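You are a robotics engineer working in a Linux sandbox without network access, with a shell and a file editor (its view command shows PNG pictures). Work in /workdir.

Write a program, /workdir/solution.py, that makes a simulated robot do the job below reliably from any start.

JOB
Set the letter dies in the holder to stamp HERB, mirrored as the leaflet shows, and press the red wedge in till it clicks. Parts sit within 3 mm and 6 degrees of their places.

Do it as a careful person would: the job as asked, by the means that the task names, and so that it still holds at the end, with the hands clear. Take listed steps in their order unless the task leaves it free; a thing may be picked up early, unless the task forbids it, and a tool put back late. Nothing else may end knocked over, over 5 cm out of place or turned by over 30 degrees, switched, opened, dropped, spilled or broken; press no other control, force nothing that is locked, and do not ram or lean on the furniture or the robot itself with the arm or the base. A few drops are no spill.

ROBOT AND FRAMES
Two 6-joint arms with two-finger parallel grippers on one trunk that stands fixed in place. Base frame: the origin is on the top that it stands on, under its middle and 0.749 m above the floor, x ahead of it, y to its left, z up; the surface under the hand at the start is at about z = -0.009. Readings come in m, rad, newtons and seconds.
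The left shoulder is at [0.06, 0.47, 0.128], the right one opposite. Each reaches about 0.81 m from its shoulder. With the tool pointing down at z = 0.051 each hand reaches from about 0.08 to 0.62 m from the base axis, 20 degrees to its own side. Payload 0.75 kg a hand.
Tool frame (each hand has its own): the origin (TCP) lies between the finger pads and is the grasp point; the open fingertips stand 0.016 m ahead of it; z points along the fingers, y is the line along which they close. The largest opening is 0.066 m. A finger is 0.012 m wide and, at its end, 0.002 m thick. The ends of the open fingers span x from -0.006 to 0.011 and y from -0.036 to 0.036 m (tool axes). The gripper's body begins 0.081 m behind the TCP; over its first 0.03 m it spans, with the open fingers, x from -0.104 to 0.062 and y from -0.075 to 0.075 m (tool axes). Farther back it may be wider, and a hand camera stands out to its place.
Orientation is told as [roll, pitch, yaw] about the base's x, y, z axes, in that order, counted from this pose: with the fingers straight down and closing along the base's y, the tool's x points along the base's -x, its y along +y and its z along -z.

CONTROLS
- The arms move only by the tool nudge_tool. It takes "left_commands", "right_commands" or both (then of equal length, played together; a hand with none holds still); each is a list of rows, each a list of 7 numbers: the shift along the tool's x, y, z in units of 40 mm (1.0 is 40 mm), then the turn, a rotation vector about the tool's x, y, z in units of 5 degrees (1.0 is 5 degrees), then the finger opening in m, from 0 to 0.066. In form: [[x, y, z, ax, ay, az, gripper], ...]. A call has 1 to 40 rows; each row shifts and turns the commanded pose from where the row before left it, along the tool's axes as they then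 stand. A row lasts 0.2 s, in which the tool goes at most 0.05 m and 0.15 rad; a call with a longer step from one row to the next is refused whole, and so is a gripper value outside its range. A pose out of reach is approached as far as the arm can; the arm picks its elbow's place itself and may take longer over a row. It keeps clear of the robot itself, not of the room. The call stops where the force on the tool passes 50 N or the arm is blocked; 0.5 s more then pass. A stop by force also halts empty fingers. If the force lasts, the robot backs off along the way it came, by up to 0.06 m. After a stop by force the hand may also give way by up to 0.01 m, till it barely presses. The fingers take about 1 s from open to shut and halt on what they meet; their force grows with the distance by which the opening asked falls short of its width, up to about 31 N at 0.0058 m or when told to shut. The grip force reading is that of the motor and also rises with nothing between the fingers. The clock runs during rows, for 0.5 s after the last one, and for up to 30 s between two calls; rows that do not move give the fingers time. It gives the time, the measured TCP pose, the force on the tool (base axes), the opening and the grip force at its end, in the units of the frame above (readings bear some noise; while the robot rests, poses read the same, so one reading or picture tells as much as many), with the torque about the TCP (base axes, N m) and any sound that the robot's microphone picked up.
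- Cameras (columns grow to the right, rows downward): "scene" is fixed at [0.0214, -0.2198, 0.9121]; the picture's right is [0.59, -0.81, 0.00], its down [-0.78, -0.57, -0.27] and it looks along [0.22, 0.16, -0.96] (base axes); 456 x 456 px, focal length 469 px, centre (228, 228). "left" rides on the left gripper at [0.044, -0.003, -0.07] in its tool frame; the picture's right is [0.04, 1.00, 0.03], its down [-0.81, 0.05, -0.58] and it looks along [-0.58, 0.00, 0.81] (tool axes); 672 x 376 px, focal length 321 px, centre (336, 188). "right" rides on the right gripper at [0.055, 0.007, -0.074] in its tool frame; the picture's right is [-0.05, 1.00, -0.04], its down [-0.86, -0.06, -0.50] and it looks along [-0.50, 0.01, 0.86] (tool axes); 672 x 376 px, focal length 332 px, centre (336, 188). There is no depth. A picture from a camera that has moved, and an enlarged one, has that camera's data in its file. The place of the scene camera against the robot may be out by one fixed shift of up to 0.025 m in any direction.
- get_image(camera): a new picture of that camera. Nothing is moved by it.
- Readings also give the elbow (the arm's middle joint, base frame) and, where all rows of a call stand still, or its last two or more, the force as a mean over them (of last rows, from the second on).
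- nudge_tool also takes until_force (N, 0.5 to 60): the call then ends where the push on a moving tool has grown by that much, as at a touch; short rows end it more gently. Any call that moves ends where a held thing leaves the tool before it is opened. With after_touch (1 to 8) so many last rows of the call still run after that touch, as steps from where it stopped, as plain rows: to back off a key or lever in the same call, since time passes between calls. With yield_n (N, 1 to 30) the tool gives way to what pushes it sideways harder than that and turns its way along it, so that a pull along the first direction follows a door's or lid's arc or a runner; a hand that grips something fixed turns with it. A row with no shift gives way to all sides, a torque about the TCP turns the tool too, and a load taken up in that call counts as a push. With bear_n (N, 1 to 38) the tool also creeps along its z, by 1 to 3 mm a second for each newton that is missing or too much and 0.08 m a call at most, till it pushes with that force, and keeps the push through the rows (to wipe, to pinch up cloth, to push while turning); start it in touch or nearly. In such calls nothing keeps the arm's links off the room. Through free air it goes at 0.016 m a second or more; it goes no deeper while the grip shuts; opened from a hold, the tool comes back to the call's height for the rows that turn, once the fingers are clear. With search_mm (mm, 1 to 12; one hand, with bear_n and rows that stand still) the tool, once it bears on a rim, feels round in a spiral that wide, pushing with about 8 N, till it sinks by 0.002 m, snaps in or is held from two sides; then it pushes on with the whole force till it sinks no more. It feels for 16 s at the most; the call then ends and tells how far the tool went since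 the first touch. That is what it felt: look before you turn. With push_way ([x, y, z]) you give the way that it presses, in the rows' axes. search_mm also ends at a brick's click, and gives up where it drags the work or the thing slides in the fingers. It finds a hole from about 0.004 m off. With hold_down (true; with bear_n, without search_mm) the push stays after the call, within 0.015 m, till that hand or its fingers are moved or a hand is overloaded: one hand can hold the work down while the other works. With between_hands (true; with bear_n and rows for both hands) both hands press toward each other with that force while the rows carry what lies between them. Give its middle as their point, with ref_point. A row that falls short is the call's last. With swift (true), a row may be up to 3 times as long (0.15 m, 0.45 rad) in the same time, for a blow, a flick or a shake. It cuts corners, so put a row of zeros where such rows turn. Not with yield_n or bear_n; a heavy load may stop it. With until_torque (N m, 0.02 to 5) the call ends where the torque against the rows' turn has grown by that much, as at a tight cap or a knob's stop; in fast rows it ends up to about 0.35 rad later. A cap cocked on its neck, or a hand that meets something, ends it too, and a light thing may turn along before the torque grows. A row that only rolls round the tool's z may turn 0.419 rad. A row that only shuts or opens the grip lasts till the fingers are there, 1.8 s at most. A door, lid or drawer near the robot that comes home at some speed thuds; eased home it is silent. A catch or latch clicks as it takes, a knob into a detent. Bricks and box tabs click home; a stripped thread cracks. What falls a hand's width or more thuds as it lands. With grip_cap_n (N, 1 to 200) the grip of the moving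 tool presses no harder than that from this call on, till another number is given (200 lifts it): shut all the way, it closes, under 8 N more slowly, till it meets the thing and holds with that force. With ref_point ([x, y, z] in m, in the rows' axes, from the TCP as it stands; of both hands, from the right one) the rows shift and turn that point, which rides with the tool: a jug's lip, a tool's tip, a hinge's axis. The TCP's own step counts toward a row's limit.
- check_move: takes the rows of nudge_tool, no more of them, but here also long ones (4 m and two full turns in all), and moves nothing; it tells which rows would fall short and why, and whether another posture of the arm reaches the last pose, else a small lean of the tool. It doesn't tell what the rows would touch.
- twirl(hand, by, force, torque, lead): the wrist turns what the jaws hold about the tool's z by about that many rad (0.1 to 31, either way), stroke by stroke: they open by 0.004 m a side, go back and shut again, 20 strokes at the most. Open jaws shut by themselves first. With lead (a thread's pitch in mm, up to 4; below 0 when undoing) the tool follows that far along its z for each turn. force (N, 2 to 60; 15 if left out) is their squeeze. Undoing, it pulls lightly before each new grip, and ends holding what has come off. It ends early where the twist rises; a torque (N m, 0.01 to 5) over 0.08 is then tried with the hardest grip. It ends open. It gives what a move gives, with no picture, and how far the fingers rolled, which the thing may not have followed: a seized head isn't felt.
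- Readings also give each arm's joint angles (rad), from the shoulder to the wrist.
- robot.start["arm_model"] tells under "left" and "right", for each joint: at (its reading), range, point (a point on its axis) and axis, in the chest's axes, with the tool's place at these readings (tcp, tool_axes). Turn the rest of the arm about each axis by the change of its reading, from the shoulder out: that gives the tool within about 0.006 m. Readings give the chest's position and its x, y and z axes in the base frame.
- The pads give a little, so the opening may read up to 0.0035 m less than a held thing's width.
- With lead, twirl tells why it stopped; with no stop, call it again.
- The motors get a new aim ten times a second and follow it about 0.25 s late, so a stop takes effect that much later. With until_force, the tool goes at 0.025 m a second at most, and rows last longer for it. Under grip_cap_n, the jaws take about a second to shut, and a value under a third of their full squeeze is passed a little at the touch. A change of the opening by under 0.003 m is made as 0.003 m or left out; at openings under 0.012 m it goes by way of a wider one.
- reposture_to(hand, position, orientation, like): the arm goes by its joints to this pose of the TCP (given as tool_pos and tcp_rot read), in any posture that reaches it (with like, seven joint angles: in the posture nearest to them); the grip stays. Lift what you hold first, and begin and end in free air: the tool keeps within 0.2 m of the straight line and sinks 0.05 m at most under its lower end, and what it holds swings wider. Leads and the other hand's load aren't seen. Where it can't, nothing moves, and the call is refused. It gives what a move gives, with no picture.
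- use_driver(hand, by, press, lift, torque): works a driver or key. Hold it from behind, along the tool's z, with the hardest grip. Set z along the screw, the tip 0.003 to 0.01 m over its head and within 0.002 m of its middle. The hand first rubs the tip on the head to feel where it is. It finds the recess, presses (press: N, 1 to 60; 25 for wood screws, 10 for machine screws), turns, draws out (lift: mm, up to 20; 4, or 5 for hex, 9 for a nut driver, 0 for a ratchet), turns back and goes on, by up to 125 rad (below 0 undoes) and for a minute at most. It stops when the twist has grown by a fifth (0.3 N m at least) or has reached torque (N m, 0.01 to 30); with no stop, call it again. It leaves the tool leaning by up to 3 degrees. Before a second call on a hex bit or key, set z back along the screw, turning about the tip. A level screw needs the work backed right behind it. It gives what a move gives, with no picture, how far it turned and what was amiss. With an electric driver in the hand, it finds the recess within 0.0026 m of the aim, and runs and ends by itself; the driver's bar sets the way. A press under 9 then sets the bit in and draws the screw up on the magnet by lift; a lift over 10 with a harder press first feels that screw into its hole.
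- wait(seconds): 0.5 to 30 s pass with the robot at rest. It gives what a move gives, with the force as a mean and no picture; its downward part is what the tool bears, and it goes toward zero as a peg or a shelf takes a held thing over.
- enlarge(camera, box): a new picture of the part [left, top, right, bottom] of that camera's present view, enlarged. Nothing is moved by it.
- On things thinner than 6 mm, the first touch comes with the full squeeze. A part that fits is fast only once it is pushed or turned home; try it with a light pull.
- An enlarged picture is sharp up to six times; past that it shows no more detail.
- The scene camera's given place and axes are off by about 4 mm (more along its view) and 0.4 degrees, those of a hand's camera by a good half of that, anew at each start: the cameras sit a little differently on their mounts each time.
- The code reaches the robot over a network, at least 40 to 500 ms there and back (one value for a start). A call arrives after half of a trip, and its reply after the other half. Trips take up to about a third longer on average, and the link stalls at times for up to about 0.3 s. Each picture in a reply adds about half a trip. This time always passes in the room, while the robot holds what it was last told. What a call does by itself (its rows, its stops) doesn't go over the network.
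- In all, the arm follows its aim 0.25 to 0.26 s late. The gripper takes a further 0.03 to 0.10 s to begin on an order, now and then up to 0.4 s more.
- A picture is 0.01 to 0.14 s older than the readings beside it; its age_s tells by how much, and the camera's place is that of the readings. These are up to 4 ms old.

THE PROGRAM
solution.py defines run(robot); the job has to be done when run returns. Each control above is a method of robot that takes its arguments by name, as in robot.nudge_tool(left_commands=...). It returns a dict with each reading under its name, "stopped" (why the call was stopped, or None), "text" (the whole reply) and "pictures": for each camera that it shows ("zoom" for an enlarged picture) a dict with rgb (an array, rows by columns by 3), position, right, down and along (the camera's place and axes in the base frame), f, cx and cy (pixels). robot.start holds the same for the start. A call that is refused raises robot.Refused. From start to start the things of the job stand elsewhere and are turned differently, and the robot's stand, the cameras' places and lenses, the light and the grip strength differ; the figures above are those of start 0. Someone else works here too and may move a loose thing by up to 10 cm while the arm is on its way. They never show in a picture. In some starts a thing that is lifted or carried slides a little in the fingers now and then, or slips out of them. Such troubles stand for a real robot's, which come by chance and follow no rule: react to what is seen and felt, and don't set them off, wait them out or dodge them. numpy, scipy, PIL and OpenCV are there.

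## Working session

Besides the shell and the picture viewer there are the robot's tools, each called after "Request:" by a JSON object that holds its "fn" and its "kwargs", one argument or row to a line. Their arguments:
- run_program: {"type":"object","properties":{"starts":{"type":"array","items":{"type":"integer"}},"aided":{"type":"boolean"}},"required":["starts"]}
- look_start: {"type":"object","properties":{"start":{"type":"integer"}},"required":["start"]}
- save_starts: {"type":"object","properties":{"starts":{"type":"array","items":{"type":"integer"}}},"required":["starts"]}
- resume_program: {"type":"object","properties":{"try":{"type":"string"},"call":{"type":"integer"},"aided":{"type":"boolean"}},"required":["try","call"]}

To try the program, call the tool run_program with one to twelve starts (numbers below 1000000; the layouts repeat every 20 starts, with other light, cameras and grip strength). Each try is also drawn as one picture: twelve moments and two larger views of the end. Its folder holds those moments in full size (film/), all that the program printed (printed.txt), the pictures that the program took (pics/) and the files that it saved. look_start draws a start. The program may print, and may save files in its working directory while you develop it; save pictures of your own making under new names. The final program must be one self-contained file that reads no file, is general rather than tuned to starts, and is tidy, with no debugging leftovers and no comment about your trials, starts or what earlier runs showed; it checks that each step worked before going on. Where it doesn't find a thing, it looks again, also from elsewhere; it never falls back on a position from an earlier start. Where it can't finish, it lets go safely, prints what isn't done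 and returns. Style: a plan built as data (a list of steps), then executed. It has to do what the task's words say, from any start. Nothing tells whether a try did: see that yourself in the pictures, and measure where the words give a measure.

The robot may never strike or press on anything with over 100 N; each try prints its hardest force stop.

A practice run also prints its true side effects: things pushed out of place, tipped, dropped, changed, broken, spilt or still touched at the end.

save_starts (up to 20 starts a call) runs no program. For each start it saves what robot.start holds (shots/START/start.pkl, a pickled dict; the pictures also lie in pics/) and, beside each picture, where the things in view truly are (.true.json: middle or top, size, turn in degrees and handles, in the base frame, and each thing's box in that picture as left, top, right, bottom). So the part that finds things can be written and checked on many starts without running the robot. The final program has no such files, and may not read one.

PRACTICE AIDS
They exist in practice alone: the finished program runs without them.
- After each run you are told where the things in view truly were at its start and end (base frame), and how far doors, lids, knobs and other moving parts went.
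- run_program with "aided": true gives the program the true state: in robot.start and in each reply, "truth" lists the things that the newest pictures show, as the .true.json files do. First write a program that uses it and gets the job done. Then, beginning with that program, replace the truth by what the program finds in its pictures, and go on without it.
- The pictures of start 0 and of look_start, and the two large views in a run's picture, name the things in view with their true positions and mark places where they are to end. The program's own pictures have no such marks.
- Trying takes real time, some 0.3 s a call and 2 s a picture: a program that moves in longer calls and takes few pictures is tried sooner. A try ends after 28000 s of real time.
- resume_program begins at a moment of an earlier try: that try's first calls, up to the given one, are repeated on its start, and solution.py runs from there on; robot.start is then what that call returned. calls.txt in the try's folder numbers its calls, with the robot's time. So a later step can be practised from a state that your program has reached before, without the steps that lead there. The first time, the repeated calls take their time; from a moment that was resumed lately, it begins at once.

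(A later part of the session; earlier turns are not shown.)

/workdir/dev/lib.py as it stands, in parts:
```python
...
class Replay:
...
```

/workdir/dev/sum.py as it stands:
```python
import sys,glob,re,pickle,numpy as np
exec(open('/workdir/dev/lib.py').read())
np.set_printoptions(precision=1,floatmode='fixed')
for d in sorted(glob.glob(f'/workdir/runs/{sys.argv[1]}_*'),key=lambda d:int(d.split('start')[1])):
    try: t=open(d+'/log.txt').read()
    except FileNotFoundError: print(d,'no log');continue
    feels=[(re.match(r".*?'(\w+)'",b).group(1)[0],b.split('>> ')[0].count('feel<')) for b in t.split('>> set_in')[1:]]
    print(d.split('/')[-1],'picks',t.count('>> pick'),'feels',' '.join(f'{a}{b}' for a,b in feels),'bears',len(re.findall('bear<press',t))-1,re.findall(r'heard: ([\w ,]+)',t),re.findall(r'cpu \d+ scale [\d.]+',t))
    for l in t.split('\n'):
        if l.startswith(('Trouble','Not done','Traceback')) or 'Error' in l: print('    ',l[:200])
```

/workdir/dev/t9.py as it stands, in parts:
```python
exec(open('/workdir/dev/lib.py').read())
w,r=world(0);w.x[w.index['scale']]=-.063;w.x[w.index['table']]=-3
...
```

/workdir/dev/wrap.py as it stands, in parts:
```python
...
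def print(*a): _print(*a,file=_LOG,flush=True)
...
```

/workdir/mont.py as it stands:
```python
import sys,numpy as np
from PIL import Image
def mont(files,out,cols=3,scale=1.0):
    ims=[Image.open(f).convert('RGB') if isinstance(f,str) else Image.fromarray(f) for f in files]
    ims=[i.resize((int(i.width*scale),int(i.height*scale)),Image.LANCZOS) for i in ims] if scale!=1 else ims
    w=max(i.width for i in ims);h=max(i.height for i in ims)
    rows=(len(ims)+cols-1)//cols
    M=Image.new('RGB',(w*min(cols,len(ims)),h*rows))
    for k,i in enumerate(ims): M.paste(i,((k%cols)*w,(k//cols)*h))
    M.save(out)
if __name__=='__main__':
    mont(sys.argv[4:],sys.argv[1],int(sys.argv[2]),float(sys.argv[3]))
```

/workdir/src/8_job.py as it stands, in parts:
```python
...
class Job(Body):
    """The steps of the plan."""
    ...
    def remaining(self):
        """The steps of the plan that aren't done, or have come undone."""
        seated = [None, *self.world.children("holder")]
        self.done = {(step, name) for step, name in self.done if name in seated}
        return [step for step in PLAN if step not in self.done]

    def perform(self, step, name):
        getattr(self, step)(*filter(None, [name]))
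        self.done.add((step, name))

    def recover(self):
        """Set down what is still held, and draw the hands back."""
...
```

View /workdir/runs/030_start141/film.png

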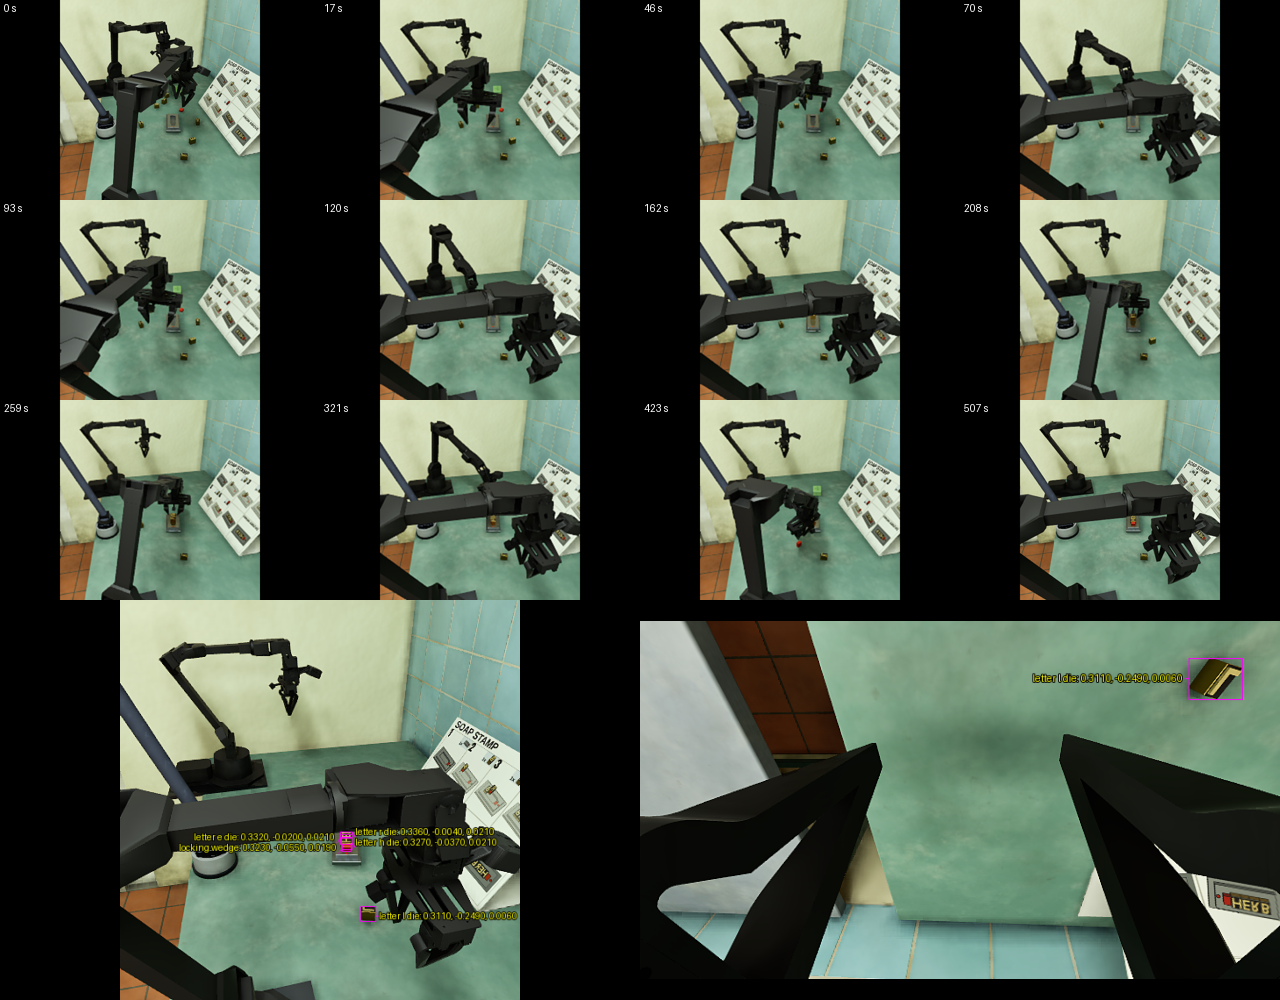

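```bash
cd /workdir && grep -B42 -A32 -m1 'TROUBLE' runs/030_start136/log.txt | grep -v 'fit . [LASEHR] ' | cut -c1-140; echo ======; grep -B4 'TROUBLE in \(pick\|exam\|set_in\)' runs/030_start138/log.txt | cut -c1-130; grep -B4 'TROUBLE in \(pick\|exam\|set_in\) wedge' runs/030_start136/log.txt | cut -c1-130
```

```text
   23 fit l holder 0.86 [-0.0 -0.1  0.1 -0.2  0.1  0.0] 
   23 fit l B 0.84 [ 0.0  0.0  0.3  0.1 -0.1  0.4] 
   23 fit l wedge 0.85 [-0.1  0.8  0.1  0.0  0.0 -0.1] 
>> scan []
>> insert ['B']
>> pick ['B']
  = choose_grasp right y[ 0.0 -1.0  0.0] z[ 0.3  0.0 -1.0]
24 l travel<park 24 F [ 0.9 -0.9 -2.4] w66.0   [274.6 470.2 206.4] 
25 r travel<pick 34 F [1.2 1.4 2.9] w40.0   [ 437.2 -106.5   58.4] 
   27 fit r B 0.93 [ 0.9 -1.6 -1.4 -0.2  0.1 -0.3] 
28 r settle<pick 8 F [0.4 2.0 2.8] w40.0   [ 439.8 -111.4   32.2] 
   29 fit r B 0.91 [-0.4 -0.0 -0.3  0.0  1.1 -0.0] 
30 r settle<pick 6 F [0.6 1.7 2.7] w40.0   [ 444.2 -116.3   13.6] 
31 r grip<pick 4 F [-2.2 -1.7  1.6] w27.0   [ 444.5 -116.5   12.8] 
32 r pick<insert 9 F [ 1.6  2.1 -5.2] w27.0  ('B',) [ 56.1 181.0   8.1  -0.2  -0.1  56.0] 
   33 fit r B 0.82 [ 0.4  0.9  0.9 -0.0 -1.0  0.0] rel[ 55.6 182.0   9.0   0.2  -0.9  56.0]
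  = choose_target seat [275.1 -36.1  12.1] up[-0.0  0.0  1.0]
>> set_in ['B']
34 r travel<set_in 20 F [-0.2  1.3  1.8] w27.0  ('B',) [ 6.2  2.4 43.4  5.8  0.1 -0.0] 
   35 fit r holder 0.94 [-0.8  1.2  0.7  0.7  0.2 -0.2] 
   35 fit r B 0.86 [-3.2 -0.3 -2.3 -0.3  7.4  0.1] rel[ 3.7  1.2 40.3  4.9  7.2  0.5]
36 r settle<set_in 9 F [ -5.2 -14.5  -2.4] w27.0  ('B',) [ 3.7  3.2 35.8  6.1  0.5 -0.4] 
37 r settle<set_in 7 F [0.4 0.6 2.2] w27.0  ('B',) [ 5.8  2.0 17.8  5.6 -0.1 -0.2] 
   38 fit r holder 0.93 [-0.3  0.0 -0.3  0.2  0.0  0.1] 
39 r settle<set_in 3 F [ -3.7 -11.2  -0.6] w27.0  ('B',) [ 5.3  1.6 14.4  5.8 -0.8 -0.0] 
40 r feel<set_in 5 F [ 2.6  4.7 -3.5] w27.0  ('B',) [ 2.5  2.3 15.6  5.9 -0.0 -0.0] 
41 r feel<set_in 6 F [-0.8 -3.0  1.4] w27.0  ('B',) [-0.2  3.4 12.0  6.0  0.3  0.0] 
42 r feel<set_in 4 F [ 1.2  2.0 -0.5] w27.0  ('B',) [-1.5  3.6 15.4  6.1  0.4 -0.1] 
43 r feel<set_in 4 F [ 0.6 -1.2  1.1] w27.0  ('B',) [-2.6  3.1 10.5  5.9  0.2 -0.1] 
44 r feel<set_in 6 F [ 6.5 15.6 -1.3] w27.0  ('B',) [ 0.1 -0.7 12.1  5.1  0.5 -0.4] 
45 r feel<set_in 5 F [ -4.7 -14.4  -1.1] w27.0  ('B',) [ 1.9  0.5  5.0  4.9 -0.4 -0.6] 
46 r feel<set_in 6 F [ -4.2 -10.1  -0.6] w27.0  ('B',) [0.0 0.0 1.9 0.6 0.6 0.1] 
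47 r feel<set_in 3 F [ -7.4 -17.4  -1.2] w27.0  ('B',) [-2.5  0.7  3.0  0.3  0.0  0.0] 
   48 fit r holder 0.93 [-0.5  0.4  0.1  0.7  0.0 -0.0] 
49 r bear<let_go 4 F [ -5.7 -11.5  -2.6] w27.0  ('B',) [-2.0  0.6  6.2 -0.3 -0.2 -0.0] 
50 r grip<let_go 4 F [-0.6 -1.4 -0.3] w40.0  ('B',) [-3.5  0.9  5.6 -0.2  0.2  0.0] 
51 r set_in<insert 9 F [ -6.3 -16.8  -2.9] w40.0   [278.7 -15.9  73.5] 
   52 fit r holder 0.86 [-0.1 -0.2  0.7  0.0 -0.2  0.1] 
   52 fit r B -0.07 [-1.1  0.1 -0.1 -0.1 -0.1 -0.1] rel[ 0.0 -0.0  0.0  0.0  0.0  0.0]
!! TROUBLE in set_in B is not where it should be
!! TROUBLE in insert B is not where it should be
Trouble: B is not where it should be
>> recover []
53 r bear<let_go 4 F [1.7 6.4 1.9] w40.0   [280.1 -13.2  79.2] 
54 r grip<let_go 4 F [ 4.4 11.3  0.8] w53.0   [280.6 -13.4  74.9] 
55 r travel<park 26 F [ 2.2  1.3 -2.0] w53.0   [ 275.7 -468.1  206.6] 
>> insert ['B']
   56 fit s holder 0.73 [ 0.5  0.4 -0.1  0.1  0.1 -0.3] 
   56 fit s wedge 0.84 [-0.0 -0.0  0.1 -0.1  0.0  0.0] 
>> scan []
  = identify L 0.33 [265.3 -57.0] up[0.0 0.0 1.0]
  = identify B 0.76 [272.0 -62.1] up[-1.0  0.0 -0.3]
58 r travel<view_from 16 F [ 0.8  1.3 -0.8] w66.0   [ 223.5 -221.4  232.3] 
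   59 fit r holder 0.82 [-1.2 -3.1 -0.6 -0.3 -0.1  0.2] 
   59 fit r wedge 0.91 [ 0.5  0.2 -0.5 -0.5  0.0 -0.0] 
>> scan []
  = identify L 0.22 [272.0 -59.8] up[0.0 0.0 1.0]
  = identify B 0.66 [272.2 -61.4] up[-0.0  0.0 -1.0]
  = identify B 0.95 [272.5 -57.3] up[-1.0  0.0  0.0]
   60 fit r B 0.95 [-19.3   2.0 -13.3  -1.0   4.7  -4.1] 
>> examine ['B']
======
>> pick ['B']
  = choose_grasp left y[0.0 1.0 0.0] z[ 0.0  0.0 -1.0]
37 l travel<pick 10 F [-0.4 -0.3  3.3] w40.9   [435.4  82.7  58.5] 
   39 fit l B -0.33 [-0.3 -0.5 -0.1 -0.0  0.0  0.0] 
!! TROUBLE in pick B is not where it should be
--
77 l set_in<insert 10 F [ 0.6 -0.7 -3.9] w40.9   [337.7  91.3  66.3] 
   78 fit l holder 0.78 [ 0.4 -0.3 -0.5 -0.1 -0.2  0.0] 
   78 fit l B 0.47 [-0.8  0.5  0.4  0.0  0.0 -0.2] rel[-0.0 -0.0 -0.0  0.0  0.0  0.0]
   78 fit l B 0.47 [-0.8  0.5  0.4  0.1  0.0 -0.2] rel[-0.0 -0.0 -0.0  0.0  0.0  0.0]
!! TROUBLE in set_in B is not where it should be
--
  = choose_target seat [338.1  39.0   8.1] up[-0.0  0.0  1.0]
>> set_in ['H']
   TEXT 155 ['stopped in row 5 (left hand): the held thing left the tool; the commanded pose is now the measured one']
155 l travel<set_in 12 F [ 0.8 -0.3 -0.1] w21.0  ('H',) [-116.2   -5.5   54.0    1.5    0.2  -16.2] 
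!! TROUBLE in set_in the left arm stopped: stopped in row 5 (left hand): the held thing left the tool; the commanded pose is now t
```

Request:
{"fn": "run_program", "kwargs": {
  "starts": [2142,2143,2144,2145,2146,2147,2148,2149,2150,2151,2152,2153]
}}

```text
start 2142: the program ran to its end; ended at 877 s after 405 calls; force stops 0; side effects: none; picture: runs/031_start2142/film.png
truly, at the start (base frame, m): letter b die middle [0.279, 0.038, 0.004], turned 26.0 degrees; letter r die middle [0.274, -0.253, 0.004], turned 34.0 degrees; letter e die middle [0.108, -0.107, 0.004], turned 38.0 degrees; letter h die middle [0.177, -0.261, 0.004], turned 17.0 degrees; locking wedge middle [0.204, -0.363, -0.003], turned -9.0 degrees; letter a die middle [0.266, 0.099, 0.004], turned -93.0 degrees; letter s die middle [0.392, 0.047, 0.005], turned 46.0 degrees; die holder middle [0.316, -0.116, 0.003], turned -120.0 degrees; letter l die middle [0.173, -0.317, 0.004], turned -88.0 degrees; herb soap bar middle [0.477, 0.186, 0.008], turned -49.0 degrees; leaflet middle [0.541, -0.213, 0.123], turned -87.0 degrees
truly, at the end (base frame, m): letter b die middle [0.333, -0.087, 0.018], turned -120.0 degrees; letter r die middle [0.324, -0.101, 0.018], turned -120.0 degrees; letter e die middle [0.316, -0.116, 0.018], turned -120.0 degrees; letter h die middle [0.308, -0.131, 0.018], turned 60.0 degrees; locking wedge middle [0.299, -0.146, 0.017], turned 60.0 degrees; letter l die middle [0.173, -0.317, 0.004], turned -88.0 degrees; leaflet middle [0.541, -0.213, 0.123], turned -87.0 degrees; herb soap bar middle [0.477, 0.186, 0.008], turned -49.0 degrees; die holder middle [0.316, -0.115, 0.003], turned -120.0 degrees; letter a die middle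 [0.266, 0.099, 0.004], turned -93.0 degrees

start 2143: the program ran to its end; ended at 687 s after 339 calls; force stops 0; side effects: none; picture: runs/031_start2143/film.png
truly, at the start (base frame, m): letter b die middle [0.23, -0.141, 0.007], turned -151.0 degrees; letter r die middle [0.166, 0.123, 0.007], turned 57.0 degrees; letter e die middle [0.283, -0.133, 0.007], turned 101.0 degrees; letter h die middle [0.136, -0.047, 0.007], turned 32.0 degrees; locking wedge middle [0.2, 0.023, 0.0], turned 13.0 degrees; die holder middle [0.31, 0.001, 0.007], turned -82.0 degrees; letter a die middle [0.228, 0.216, 0.008], turned -93.0 degrees; letter s die middle [0.278, 0.257, 0.007], turned 102.0 degrees; leaflet middle [0.487, -0.057, 0.128], turned -85.0 degrees; letter l die middle [0.238, -0.292, 0.006], turned -131.0 degrees; herb soap bar middle [0.411, 0.385, 0.012], turned -15.0 degrees
truly, at the end (base frame, m): letter b die middle [0.304, 0.036, 0.023], turned -82.0 degrees; letter r die middle [0.307, 0.018, 0.023], turned -82.0 degrees; letter e die middle [0.31, 0.001, 0.023], turned -82.0 degrees; letter h die middle [0.312, -0.018, 0.023], turned 98.0 degrees; locking wedge middle [0.315, -0.036, 0.021], turned -82.0 degrees; letter l die middle [0.238, -0.292, 0.006], turned -131.0 degrees; letter s die middle [0.278, 0.257, 0.007], turned 102.0 degrees; letter a die middle [0.228, 0.216, 0.008], turned -93.0 degrees

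start 2144: the program ran to its end; ended at 531 s after 255 calls; force stops 0; side effects: none; picture: runs/031_start2144/film.png
truly, at the start (base frame, m): letter b die middle [0.375, -0.024, 0.004], turned 1.0 degrees; letter r die middle [0.269, -0.216, 0.004], turned -92.0 degrees; letter e die middle [0.365, 0.086, 0.004], turned -9.0 degrees; letter h die middle [0.287, 0.133, 0.004], turned 82.0 degrees; locking wedge middle [0.138, -0.091, -0.003], turned -53.0 degrees; letter s die middle [0.379, 0.156, 0.006], turned 49.0 degrees; letter a die middle [0.299, 0.216, 0.004], turned -71.0 degrees; leaflet middle [0.537, -0.04, 0.128], turned -98.0 degrees; die holder middle [0.268, -0.103, 0.004], turned -51.0 degrees; letter l die middle [0.208, -0.311, 0.003], turned -140.0 degrees; herb soap bar middle [0.482, 0.312, 0.008], turned -82.0 degrees
truly, at the end (base frame, m): letter b die middle [0.246, -0.073, 0.02], turned -50.0 degrees; letter r die middle [0.258, -0.087, 0.02], turned -50.0 degrees; letter e die middle [0.269, -0.1, 0.02], turned -50.0 degrees; letter h die middle [0.28, -0.114, 0.02], turned 130.0 degrees; locking wedge middle [0.292, -0.128, 0.018], turned -50.0 degrees; letter l die middle [0.208, -0.311, 0.003], turned -140.0 degrees; herb soap bar middle [0.482, 0.312, 0.008], turned -82.0 degrees; letter a die middle [0.299, 0.216, 0.004], turned -71.0 degrees; letter s die middle [0.379, 0.156, 0.006], turned 49.0 degrees; die holder middle [0.268, -0.099, 0.004], turned -50.0 degrees

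start 2145: the program ran to its end; ended at 451 s after 220 calls; force stops 0; side effects: none; picture: runs/031_start2145/film.png
truly, at the start (base frame, m): letter b die middle [0.323, 0.08, 0.011], turned 152.0 degrees; letter r die middle [0.303, -0.16, 0.011], turned -59.0 degrees; letter e die middle [0.246, -0.115, 0.011], turned 54.0 degrees; letter h die middle [0.115, -0.116, 0.011], turned -79.0 degrees; locking wedge middle [0.391, -0.155, 0.004], turned 115.0 degrees; die holder middle [0.24, 0.054, 0.011], turned -67.0 degrees; leaflet middle [0.569, -0.002, 0.12], turned -90.0 degrees; letter s die middle [0.276, 0.209, 0.011], turned 88.0 degrees; letter a die middle [0.204, 0.186, 0.011], turned -91.0 degrees; letter l die middle [0.32, -0.213, 0.011], turned -99.0 degrees; herb soap bar middle [0.399, 0.411, 0.015], turned -21.0 degrees
truly, at the end (base frame, m): letter b die middle [0.225, 0.087, 0.027], turned -67.0 degrees; letter r die middle [0.233, 0.07, 0.027], turned -67.0 degrees; letter e die middle [0.241, 0.053, 0.027], turned -67.0 degrees; letter h die middle [0.247, 0.036, 0.027], turned -67.0 degrees; locking wedge middle [0.255, 0.018, 0.026], turned -67.0 degrees; herb soap bar middle [0.399, 0.411, 0.015], turned -21.0 degrees; letter l die middle [0.32, -0.213, 0.011], turned -99.0 degrees; letter s die middle [0.276, 0.209, 0.011], turned 88.0 degrees; letter a die middle [0.204, 0.186, 0.011], turned -91.0 degrees

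start 2146: the program did not end by itself; ended at 29 s after 23 calls; force stops 0; side effects: none; picture: runs/031_start2146/film.png
truly, at the start (base frame, m): letter b die middle [0.347, -0.069, 0.008], turned 47.0 degrees; letter r die middle [0.322, 0.015, 0.008], turned -137.0 degrees; letter e die middle [0.181, 0.118, 0.008], turned -175.0 degrees; letter h die middle [0.375, 0.067, 0.008], turned 141.0 degrees; locking wedge middle [0.306, -0.245, 0.0], turned 177.0 degrees; letter s die middle [0.318, 0.233, 0.006], turned 108.0 degrees; leaflet middle [0.533, 0.041, 0.133], turned -75.0 degrees; die holder middle [0.251, -0.013, 0.007], turned -79.0 degrees; letter a die middle [0.19, 0.208, 0.006], turned -51.0 degrees; herb soap bar middle [0.352, 0.314, 0.012], turned -40.0 degrees; letter l die middle [0.228, -0.263, 0.007], turned -69.0 degrees
truly, at the end (base frame, m): letter b die middle [0.347, -0.069, 0.008], turned 47.0 degrees; letter r die middle [0.322, 0.015, 0.008], turned -137.0 degrees; letter e die middle [0.181, 0.118, 0.008], turned -175.0 degrees; letter h die middle [0.375, 0.067, 0.008], turned 141.0 degrees; locking wedge middle [0.306, -0.245, 0.0], turned 177.0 degrees; die holder middle [0.251, -0.013, 0.007], turned -79.0 degrees; letter a die middle [0.19, 0.208, 0.006], turned -51.0 degrees; herb soap bar middle [0.352, 0.314, 0.012], turned -40.0 degrees; letter s die middle [0.318, 0.233, 0.006], turned 108.0 degrees; letter l die middle [0.228, -0.263, 0.007], turned -69.0 degrees; leaflet middle [0.533, 0.041, 0.133], turned -75.0 degrees

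start 2147: the program ran to its end; ended at 568 s after 261 calls; force stops 0; side effects: none; picture: runs/031_start2147/film.png
truly, at the start (base frame, m): letter b die middle [0.087, -0.072, 0.011], turned -94.0 degrees; letter r die middle [0.205, -0.06, 0.011], turned 146.0 degrees; letter e die middle [0.466, 0.024, 0.011], turned -105.0 degrees; letter h die middle [0.187, 0.088, 0.011], turned 71.0 degrees; locking wedge middle [0.307, 0.037, 0.004], turned -177.0 degrees; die holder middle [0.359, -0.082, 0.011], turned -83.0 degrees; letter a die middle [0.254, 0.163, 0.01], turned -140.0 degrees; letter s die middle [0.418, 0.193, 0.011], turned 107.0 degrees; letter l die middle [0.37, -0.27, 0.011], turned -79.0 degrees; herb soap bar middle [0.471, 0.332, 0.015], turned -122.0 degrees; leaflet middle [0.623, -0.11, 0.133], turned -81.0 degrees
truly, at the end (base frame, m): locking wedge middle [0.364, -0.118, 0.025], turned -84.0 degrees; letter l die middle [0.37, -0.27, 0.011], turned -79.0 degrees; herb soap bar middle [0.471, 0.332, 0.015], turned -122.0 degrees; letter s die middle [0.418, 0.193, 0.011], turned 107.0 degrees

start 2148: the program ran to its end; ended at 658 s after 297 calls; force stops 0; side effects: none; picture: runs/031_start2148/film.png
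truly, at the start (base frame, m): letter b die middle [0.186, 0.057, 0.011], turned 121.0 degrees; letter r die middle [0.082, -0.244, 0.011], turned 41.0 degrees; letter e die middle [0.339, -0.104, 0.011], turned 18.0 degrees; letter h die middle [0.157, -0.115, 0.011], turned 52.0 degrees; locking wedge middle [0.235, 0.057, 0.004], turned 75.0 degrees; letter s die middle [0.32, 0.049, 0.012], turned 70.0 degrees; die holder middle [0.254, -0.121, 0.011], turned -90.0 degrees; letter a die middle [0.251, 0.173, 0.011], turned -42.0 degrees; leaflet middle [0.504, -0.259, 0.13], turned -103.0 degrees; herb soap bar middle [0.442, 0.201, 0.015], turned -81.0 degrees; letter l die middle [0.223, -0.323, 0.011], turned -136.0 degrees
truly, at the end (base frame, m): letter b die middle [0.256, -0.084, 0.026], turned -90.0 degrees; letter r die middle [0.255, -0.101, 0.026], turned -90.0 degrees; letter e die middle [0.256, -0.118, 0.026], turned -90.0 degrees; letter h die middle [0.255, -0.135, 0.026], turned -90.0 degrees; locking wedge middle [0.255, -0.153, 0.024], turned -90.0 degrees; letter l die middle [0.223, -0.323, 0.011], turned -136.0 degrees; leaflet middle [0.504, -0.259, 0.13], turned -103.0 degrees; letter a die middle [0.251, 0.173, 0.011], turned -42.0 degrees; herb soap bar middle [0.442, 0.201, 0.015], turned -81.0 degrees; die holder middle [0.255, -0.117, 0.011], turned -90.0 degrees

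start 2149: the program ran to its end; ended at 373 s after 182 calls; force stops 0; side effects: none; picture: runs/031_start2149/film.png
truly, at the start (base frame, m): letter b die middle [0.167, -0.007, 0.01], turned -101.0 degrees; letter r die middle [0.339, 0.123, 0.01], turned -144.0 degrees; letter e die middle [0.268, 0.143, 0.01], turned -131.0 degrees; letter h die middle [0.408, -0.07, 0.01], turned -97.0 degrees; locking wedge middle [0.313, -0.112, 0.003], turned 135.0 degrees; letter s die middle [0.37, 0.183, 0.01], turned 121.0 degrees; die holder middle [0.283, -0.008, 0.009], turned -86.0 degrees; letter a die middle [0.223, 0.249, 0.008], turned -109.0 degrees; letter l die middle [0.297, -0.256, 0.01], turned -85.0 degrees; herb soap bar middle [0.469, 0.304, 0.014], turned -109.0 degrees; leaflet middle [0.621, 0.01, 0.137], turned -86.0 degrees
truly, at the end (base frame, m): letter b die middle [0.28, 0.03, 0.026], turned -86.0 degrees; letter r die middle [0.282, 0.011, 0.026], turned -86.0 degrees; letter e die middle [0.283, -0.007, 0.026], turned -86.0 degrees; letter h die middle [0.285, -0.026, 0.026], turned 94.0 degrees; locking wedge middle [0.286, -0.044, 0.024], turned -86.0 degrees; letter l die middle [0.297, -0.256, 0.01], turned -85.0 degrees; letter a die middle [0.223, 0.249, 0.008], turned -109.0 degrees; herb soap bar middle [0.469, 0.304, 0.014], turned -109.0 degrees; letter s die middle [0.37, 0.183, 0.01], turned 121.0 degrees

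start 2150: the program ran to its end; ended at 588 s after 275 calls; force stops 0; side effects: none; picture: runs/031_start2150/film.png
truly, at the start (base frame, m): letter b die middle [0.318, 0.019, 0.004], turned -172.0 degrees; letter r die middle [0.353, -0.127, 0.004], turned -52.0 degrees; letter e die middle [0.122, -0.036, 0.004], turned -15.0 degrees; letter h die middle [0.219, -0.197, 0.004], turned -99.0 degrees; locking wedge middle [0.309, -0.244, -0.003], turned -32.0 degrees; die holder middle [0.262, -0.084, 0.003], turned -111.0 degrees; letter a die middle [0.229, 0.185, 0.003], turned -90.0 degrees; letter s die middle [0.29, 0.21, 0.003], turned 121.0 degrees; leaflet middle [0.562, -0.024, 0.117], turned -88.0 degrees; herb soap bar middle [0.407, 0.23, 0.007], turned -92.0 degrees; letter l die middle [0.164, -0.314, 0.005], turned -101.0 degrees
truly, at the end (base frame, m): letter b die middle [0.274, -0.053, 0.018], turned -111.0 degrees; letter r die middle [0.267, -0.069, 0.018], turned -111.0 degrees; letter e die middle [0.262, -0.084, 0.018], turned -111.0 degrees; letter h die middle [0.256, -0.1, 0.018], turned -111.0 degrees; locking wedge middle [0.25, -0.117, 0.017], turned -111.0 degrees; letter l die middle [0.164, -0.314, 0.005], turned -101.0 degrees; letter s die middle [0.29, 0.21, 0.003], turned 121.0 degrees; herb soap bar middle [0.407, 0.23, 0.007], turned -92.0 degrees; letter a die middle [0.229, 0.185, 0.003], turned -90.0 degrees; die holder middle [0.262, -0.084, 0.003], turned -111.0 degrees

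start 2151: the program ran to its end; ended at 491 s after 245 calls; force stops 0; side effects: none; picture: runs/031_start2151/film.png
truly, at the start (base frame, m): letter b die middle [0.138, 0.155, 0.007], turned -179.0 degrees; letter r die middle [0.283, -0.342, 0.007], turned 78.0 degrees; letter e die middle [0.198, -0.115, 0.007], turned -102.0 degrees; letter h die middle [0.103, 0.05, 0.007], turned -124.0 degrees; locking wedge middle [0.191, -0.002, 0.0], turned 17.0 degrees; letter l die middle [0.317, -0.226, 0.008], turned -61.0 degrees; die holder middle [0.281, -0.026, 0.006], turned -102.0 degrees; leaflet middle [0.482, -0.124, 0.13], turned -89.0 degrees; letter s die middle [0.272, 0.253, 0.008], turned 83.0 degrees; letter a die middle [0.168, 0.236, 0.007], turned -124.0 degrees; herb soap bar middle [0.439, 0.322, 0.011], turned -25.0 degrees
truly, at the end (base frame, m): letter b die middle [0.288, 0.009, 0.022], turned -102.0 degrees; letter r die middle [0.285, -0.008, 0.022], turned -102.0 degrees; letter e die middle [0.281, -0.025, 0.022], turned -102.0 degrees; letter h die middle [0.277, -0.042, 0.022], turned -102.0 degrees; locking wedge middle [0.273, -0.059, 0.02], turned -102.0 degrees; herb soap bar middle [0.439, 0.322, 0.011], turned -25.0 degrees; letter s die middle [0.272, 0.253, 0.008], turned 83.0 degrees; letter l die middle [0.317, -0.226, 0.008], turned -61.0 degrees; letter a die middle [0.168, 0.236, 0.007], turned -124.0 degrees; leaflet middle [0.482, -0.124, 0.13], turned -89.0 degrees

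start 2152: the program ran to its end; ended at 452 s after 214 calls; force stops 0; side effects: none; picture: runs/031_start2152/film.png
truly, at the start (base frame, m): letter b die middle [0.118, 0.007, 0.01], turned 145.0 degrees; letter r die middle [0.272, 0.015, 0.01], turned 93.0 degrees; letter e die middle [0.15, -0.132, 0.01], turned 94.0 degrees; letter h die middle [0.409, -0.027, 0.01], turned 116.0 degrees; locking wedge middle [0.45, -0.086, 0.004], turned -49.0 degrees; letter a die middle [0.298, 0.129, 0.01], turned -68.0 degrees; letter s die middle [0.375, 0.149, 0.011], turned 128.0 degrees; die holder middle [0.333, -0.095, 0.01], turned -87.0 degrees; letter l die middle [0.35, -0.338, 0.012], turned -45.0 degrees; herb soap bar middle [0.434, 0.309, 0.014], turned -26.0 degrees; leaflet middle [0.638, -0.129, 0.129], turned -72.0 degrees
truly, at the end (base frame, m): letter b die middle [0.331, -0.061, 0.025], turned -86.0 degrees; letter r die middle [0.332, -0.079, 0.025], turned -86.0 degrees; letter e die middle [0.334, -0.095, 0.025], turned -86.0 degrees; letter h die middle [0.335, -0.113, 0.025], turned 94.0 degrees; locking wedge middle [0.336, -0.13, 0.024], turned -86.0 degrees; letter l die middle [0.35, -0.338, 0.012], turned -45.0 degrees; herb soap bar middle [0.434, 0.309, 0.014], turned -26.0 degrees; letter s die middle [0.375, 0.149, 0.011], turned 128.0 degrees; letter a die middle [0.298, 0.129, 0.01], turned -68.0 degrees; die holder middle [0.334, -0.094, 0.01], turned -86.0 degrees

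start 2153: the program ran to its end; ended at 369 s after 225 calls; force stops 0; side effects: none; picture: runs/031_start2153/film.png
truly, at the start (base frame, m): letter b die middle [0.1, 0.106, 0.005], turned -166.0 degrees; letter r die middle [0.333, 0.082, 0.005], turned -70.0 degrees; letter e die middle [0.427, -0.082, 0.005], turned -95.0 degrees; letter h die middle [0.369, -0.184, 0.005], turned -92.0 degrees; locking wedge middle [0.128, -0.13, -0.002], turned 135.0 degrees; letter a die middle [0.289, 0.128, 0.006], turned -96.0 degrees; letter s die middle [0.388, 0.172, 0.005], turned 116.0 degrees; die holder middle [0.317, -0.067, 0.005], turned -127.0 degrees; letter l die middle [0.254, -0.293, 0.005], turned -82.0 degrees; herb soap bar middle [0.465, 0.297, 0.009], turned -67.0 degrees; leaflet middle [0.638, -0.112, 0.116], turned -98.0 degrees
truly, at the end (base frame, m): letter b die middle [0.337, -0.039, 0.019], turned -126.0 degrees; letter r die middle [0.327, -0.053, 0.019], turned -126.0 degrees; letter e die middle [0.317, -0.066, 0.019], turned -126.0 degrees; letter h die middle [0.308, -0.08, 0.019], turned -126.0 degrees; locking wedge middle [0.297, -0.094, 0.018], turned -126.0 degrees; letter l die middle [0.254, -0.293, 0.005], turned -82.0 degrees; herb soap bar middle [0.465, 0.297, 0.009], turned -67.0 degrees; letter s die middle [0.388, 0.172, 0.005], turned 116.0 degrees; letter a die middle [0.289, 0.128, 0.006], turned -96.0 degrees
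```

```bash
cd /workdir; ls -la runs/031_start2146; cat runs/031_start2146/printed.txt; tail -12 runs/031_start2146/log.txt | cut -c1-140; tail -4 runs/031_start2146/calls.txt | cut -c1-200; python dev/sum.py 031 | cut -c1-130; free -m; nproc; cat /sys/fs/cgroup/memory.max /sys/fs/cgroup/memory.events 2>/dev/null; df -h /workdir /tmp | cat; du -sh runs
```

```text
total 1124
drwxr-xr-x   4 agent agent    4096 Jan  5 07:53 .
drwxr-xr-x 147 agent agent    4096 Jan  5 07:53 ..
-rw-r--r--   1 agent agent     421 Jan  1  1970 calls.txt
drwxr-xr-x   2 agent agent    4096 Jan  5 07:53 film
-rw-r--r--   1 agent agent 1042735 Jan  1  1970 film.png
-rw-r--r--   1 agent agent    1917 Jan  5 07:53 log.txt
drwxr-xr-x   2 agent agent    4096 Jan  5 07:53 pics
-rw-r--r--   1 agent agent       0 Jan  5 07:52 printed.txt
-rw-r--r--   1 agent agent   81881 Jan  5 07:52 solution.py
   19 fit s B 0.93 [-1.1  3.0  2.0  0.0 -0.0 -2.8] 
   19 fit s S 0.92 [ -9.1 -59.8 -69.2   0.0  -0.1   7.4] 
   19 fit s holder 0.88 [-5.4 -1.8  0.6  0.3 -0.1 -0.8] 
20 r travel<view_from 21 F [-2.4 -8.0 -2.9] w66.0   [231.3 -42.6 148.5] 
   21 fit r holder 0.81 [ 3.5 -1.6  0.3  0.9  0.6 -0.4] 
   21 fit r holder 0.81 [ 0.1 -0.0  0.1  0.1  0.1  0.0] 
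   21 fit r H 0.79 [ 0.8  0.1 -1.4  0.3 -0.3 -0.4] 
   21 fit r R 0.80 [ 0.0 -0.2  0.3 -0.1  0.0 -0.2] 
   21 fit r B 0.77 [ 0.1  0.2 -0.3  0.1 -0.1 -0.1] 
   21 fit r S 0.56 [ 0.2 -0.5 -0.8 -0.1  0.1 -0.0] 
>> scan []
22 r travel<view_from 22 F [ 2.7  9.1 -0.7] w66.0   [227.2  -6.3  98.2] 
20 23.2 s nudge_tool
21 23.4 s get_image
22 28.9 s nudge_tool
23 29.0 s get_image
031_start2142 picks 10 feels B6 R6 E6 H6 w7 bears 4 ['snap'] ['cpu 184 scale 0.957']
     Trouble: E is not where it should be
     Trouble: the right arm stopped: stopped in row 8 (right hand): the held thing left the tool; the commanded pose is now the me
     Trouble: E is not where it should be
     Trouble: E is not where it should be
     Trouble: E is not where it should be
     Trouble: E is not where it should be
     Trouble: E is not where it should be
031_start2143 picks 10 feels B6 R0 R6 E6 H6 w5 bears 5 ['snap'] ['cpu 82 scale 1.016']
     Trouble: the left arm stopped: stopped in row 5 (left hand): the held thing left the tool; the commanded pose is now the meas
     Trouble: the left arm stopped: stopped in row 6 (left hand): the held thing left the tool; the commanded pose is now the meas
     Trouble: H is not in the fingers as it should be
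     Trouble: the right arm stopped: stopped in row 1 (right hand): the held thing left the tool; the commanded pose is now the me
031_start2144 picks 9 feels B6 R6 E6 H6 w5 bears 6 ['snap'] ['cpu 44 scale 0.989']
     Trouble: B is not where it should be
031_start2145 picks 7 feels B6 R8 E7 H6 w5 bears 2 ['snap'] ['cpu 35 scale 1.037']
     Trouble: H is not where it should be
031_start2146 picks 0 feels  bears -1 [] []
031_start2147 picks 8 feels B6 R6 E6 H6 w5 bears 4 ['snap'] ['cpu 52 scale 0.992']
031_start2148 picks 8 feels B0 B6 R6 E6 H6 w5 bears 2 ['snap'] ['cpu 92 scale 0.949']
     Trouble: the right arm stopped: stopped in row 12 (right hand): the held thing left the tool; the commanded pose is now the m
     Trouble: B is not where it should be
031_start2149 picks 5 feels B6 R6 E6 H8 w5 bears 2 ['snap'] ['cpu 30 scale 1.033']
031_start2150 picks 10 feels B6 R0 R6 E7 H6 w5 bears 3 ['snap'] ['cpu 63 scale 0.949']
     Trouble: the right arm stopped: stopped in row 15 (right hand): the held thing left the tool; the commanded pose is now the m
     Trouble: E is not where it should be
031_start2151 picks 7 feels B7 R6 E6 H6 w5 bears 3 ['snap'] ['cpu 47 scale 0.974']
031_start2152 picks 7 feels B8 R6 E7 H6 w5 bears 2 ['snap'] ['cpu 39 scale 0.964']
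     Trouble: wedge is not where it should be
031_start2153 picks 7 feels B9 R6 E6 H6 w5 bears 3 ['snap'] ['cpu 41 scale 0.940']
     Trouble: H is not where it should be
               total        used        free      shared  buff/cache   available
Mem:            3983         412        3364          13         447        3571
Swap:              0           0           0
2
Filesystem      Size  Used Avail Use% Mounted on
/dev/vda        252G   16G   66G  19% /
/dev/vda        252G   16G   66G  19% /
14G	runs
```

Request:
{"fn": "run_program", "kwargs": {
  "starts": [2146]
}}

```text
start 2146: the program ran to its end; ended at 639 s after 328 calls; force stops 0; side effects: none; picture: runs/032_start2146/film.png
truly, at the start (base frame, m): letter b die middle [0.347, -0.069, 0.008], turned 47.0 degrees; letter r die middle [0.322, 0.015, 0.008], turned -137.0 degrees; letter e die middle [0.181, 0.118, 0.008], turned -175.0 degrees; letter h die middle [0.375, 0.067, 0.008], turned 141.0 degrees; locking wedge middle [0.306, -0.245, 0.0], turned 177.0 degrees; letter s die middle [0.318, 0.233, 0.006], turned 108.0 degrees; leaflet middle [0.533, 0.041, 0.133], turned -75.0 degrees; die holder middle [0.251, -0.013, 0.007], turned -79.0 degrees; letter a die middle [0.19, 0.208, 0.006], turned -51.0 degrees; herb soap bar middle [0.352, 0.314, 0.012], turned -40.0 degrees; letter l die middle [0.228, -0.263, 0.007], turned -69.0 degrees
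truly, at the end (base frame, m): letter b die middle [0.244, 0.022, 0.023], turned -79.0 degrees; letter r die middle [0.248, 0.004, 0.023], turned -79.0 degrees; letter e die middle [0.252, -0.013, 0.023], turned -79.0 degrees; letter h die middle [0.255, -0.031, 0.023], turned 101.0 degrees; locking wedge middle [0.259, -0.05, 0.022], turned -79.0 degrees; letter l die middle [0.228, -0.263, 0.007], turned -69.0 degrees; letter s die middle [0.318, 0.233, 0.006], turned 108.0 degrees; letter a die middle [0.19, 0.208, 0.006], turned -51.0 degrees
```

```bash
cd /workdir && cat > dev/mem.py <<'E'
exec(open('/workdir/dev/lib.py').read())
import tracemalloc,resource
print('rss after import',resource.getrusage(0).ru_maxrss//1024)
r=Replay(sys.argv[1],int(sys.argv[2]));tracemalloc.start();job=Job(r);t=time.process_time()
try:
    job.recover()
    while job.remaining():
        s=job.remaining()[0];job.perform(*s);print(s,[x>>20 for x in tracemalloc.get_traced_memory()],round(time.process_time()-t));tracemalloc.reset_peak()
except (Stop,Trouble) as e: print(repr(e),[x>>20 for x in tracemalloc.get_traced_memory()])
E
python dev/mem.py 032_start2146 70; grep '>> \(ins\|pick\|exam\)\|TROUBLE in \(pick\|exam\|set\)\|identify . 0.\(7[2-9]\|[89]\)\|fit . E' runs/031_start2142/log.txt | sed -n '/insert ..E/,$p' | cut -c1-100 | head -75
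```

```text
rss after import 87
('survey', None) [29, 340] 10
('insert', 'B') [29, 97] 13
Stop() [29, 97]
>> insert ['E']
>> pick ['E']
   79 fit r E -0.37 [ 0.8 -0.1 -0.2 -0.0 -0.1  0.0] 
!! TROUBLE in pick E is not where it should be
>> insert ['E']
  = identify E 0.90 [  41.8 -158.1] up[0.0 0.0 1.0]
   85 fit s E 0.90 [-0.3 -0.5 -3.0 -0.2 -0.3 -1.2] 
>> pick ['E']
   89 fit r E 0.94 [-1.6 -2.0 -1.8 -0.2  0.1  0.1] 
   91 fit r E 0.90 [-0.1 -0.0 -0.6 -0.0  0.2 -0.0] 
!! TROUBLE in pick the right arm stopped: stopped in row 8 (right hand): the held thing left the too
>> insert ['E']
  = identify E 0.84 [ 312.6 -117.8] up[0.2 0.9 0.3]
   126 fit r E 0.84 [ 5.4 15.3 -1.6 13.2 14.3 -2.0] 
>> examine ['E']
   129 fit r E 0.50 [-0.0  5.9 -2.1 -2.7 -1.1 -0.9] 
   132 fit r E 0.65 [-3.3 -4.9 10.6 -1.0  2.2  1.7] 
   136 fit l E 0.46 [-5.7  4.6  4.9 -2.7  0.0 -5.9] 
!! TROUBLE in examine E is not where it should be
>> insert ['E']
  = identify E 0.82 [ 312.5 -118.3] up[0.2 0.9 0.3]
   159 fit r E 0.82 [ 5.3 15.9 -1.7 13.5 14.5 -1.9] 
>> examine ['E']
   162 fit r E 0.50 [-0.3  6.3 -1.9 -2.2 -0.6 -0.8] 
   165 fit r E 0.66 [-3.9 -4.9 11.7 -1.1  2.5  1.5] 
   169 fit l E 0.56 [-7.6  3.2  6.9 -3.4  0.0 -5.2] 
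!! TROUBLE in examine E is not where it should be
>> insert ['E']
  = identify E 0.73 [ 347.8 -101.5] up[ 0.2 -1.0 -0.1]
  = identify E 0.83 [ 312.7 -119.0] up[0.2 0.9 0.3]
   188 fit r E 0.83 [ 6.0 14.9 -1.7 13.5 14.3 -1.9] 
>> examine ['E']
   191 fit r E 0.50 [-0.7  6.5 -1.7 -1.7 -0.0 -0.4] 
   194 fit r E 0.65 [-3.6 -4.7 11.0 -1.2  2.3  1.4] 
   198 fit l E 0.55 [-7.5  3.2  6.6 -3.3 -0.4 -5.3] 
!! TROUBLE in examine E is not where it should be
>> insert ['E']
  = identify E 0.72 [310.5 -79.4] up[-0.1 -0.9 -0.4]
  = identify E 0.85 [ 313.0 -119.5] up[0.2 0.9 0.3]
   212 fit r E 0.85 [ 5.1 16.0 -1.8 13.4 14.1 -1.8] 
>> examine ['E']
   215 fit r E 0.62 [-3.1 -8.9  3.3  0.5 -1.3 -2.4] 
   218 fit r E 0.45 [-1.4 -2.7 -5.0  0.5 -1.4  0.5] 
   222 fit l E 0.38 [-11.0  -2.2   5.8  -1.3  -0.7  -7.1] 
!! TROUBLE in examine E is not where it should be
>> insert ['E']
  = identify E 0.85 [ 313.3 -119.1] up[0.2 0.9 0.3]
   232 fit r E 0.84 [ 5.0 15.1 -2.0 13.3 14.2 -1.7] 
>> examine ['E']
   235 fit r E 0.59 [-8.5 -1.2 16.9 -5.7  3.7 -3.7] 
   238 fit r E 0.79 [-0.9  0.7  0.8 -0.1  0.9  1.2] 
>> pick ['E']
!! TROUBLE in pick E is not where it should be
>> insert ['E']
  = identify E 0.73 [ 289.5 -115.1] up[-0.1 -0.9 -0.4]
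  = identify E 0.73 [ 331.4 -127.7] up[-0.0  0.0 -1.0]
  = identify E 0.90 [  40.2 -156.6] up[0.0 0.0 1.0]
   266 fit s E 0.90 [ 0.6  0.2 -2.4 -0.1 -0.3 -0.3] 
>> examine ['E']
   269 fit r E 0.94 [ 1.4 -2.1 -3.2 -0.6 -0.3  0.4] 
>> pick ['E']
   272 fit r E 0.93 [-0.5 -1.0 -0.8 -0.3  0.1 -0.2] 
   274 fit r E 0.89 [-0.0 -0.4 -0.3 -0.1  0.2 -0.0] 
   278 fit r E 0.87 [-0.5 -0.3 -0.6 -0.1  0.3 -0.0] rel[ 168.7 -217.1    8.4   -0.1    0.4  149.8]
   292 fit r E 0.85 [ 0.2 -0.8  0.5  0.1 -0.5 -0.0] rel[-0.8 -0.1 -0.2 -0.0 -0.2 -0.3]
   296 fit r E 0.85 [-1.0 -0.1 -0.2  0.0  0.0  0.2] rel[-0.8 -0.1 -0.0  0.0  0.0  0.2]
   296 fit r E 0.86 [-0.2  0.0 -0.1  0.0  0.0  0.0] rel[-0.8 -0.1 -0.0  0.0  0.0  0.3]
>> insert ['H']
>> pick ['H']
   318 fit r E 0.92 [-0.0 -0.2  0.0  0.0 -0.0 -0.1] rel[-0.9 -0.2 -0.0  0.0  0.0  0.0]
   322 fit r E 0.89 [-0.1 -0.1 -0.1  0.0  0.1 -0.1] rel[-0.9 -0.2 -0.0  0.0  0.0 -0.1]
>> insert ['wedge']
>> examine ['wedge']
>> pick ['wedge']
>> pick ['wedge']
```

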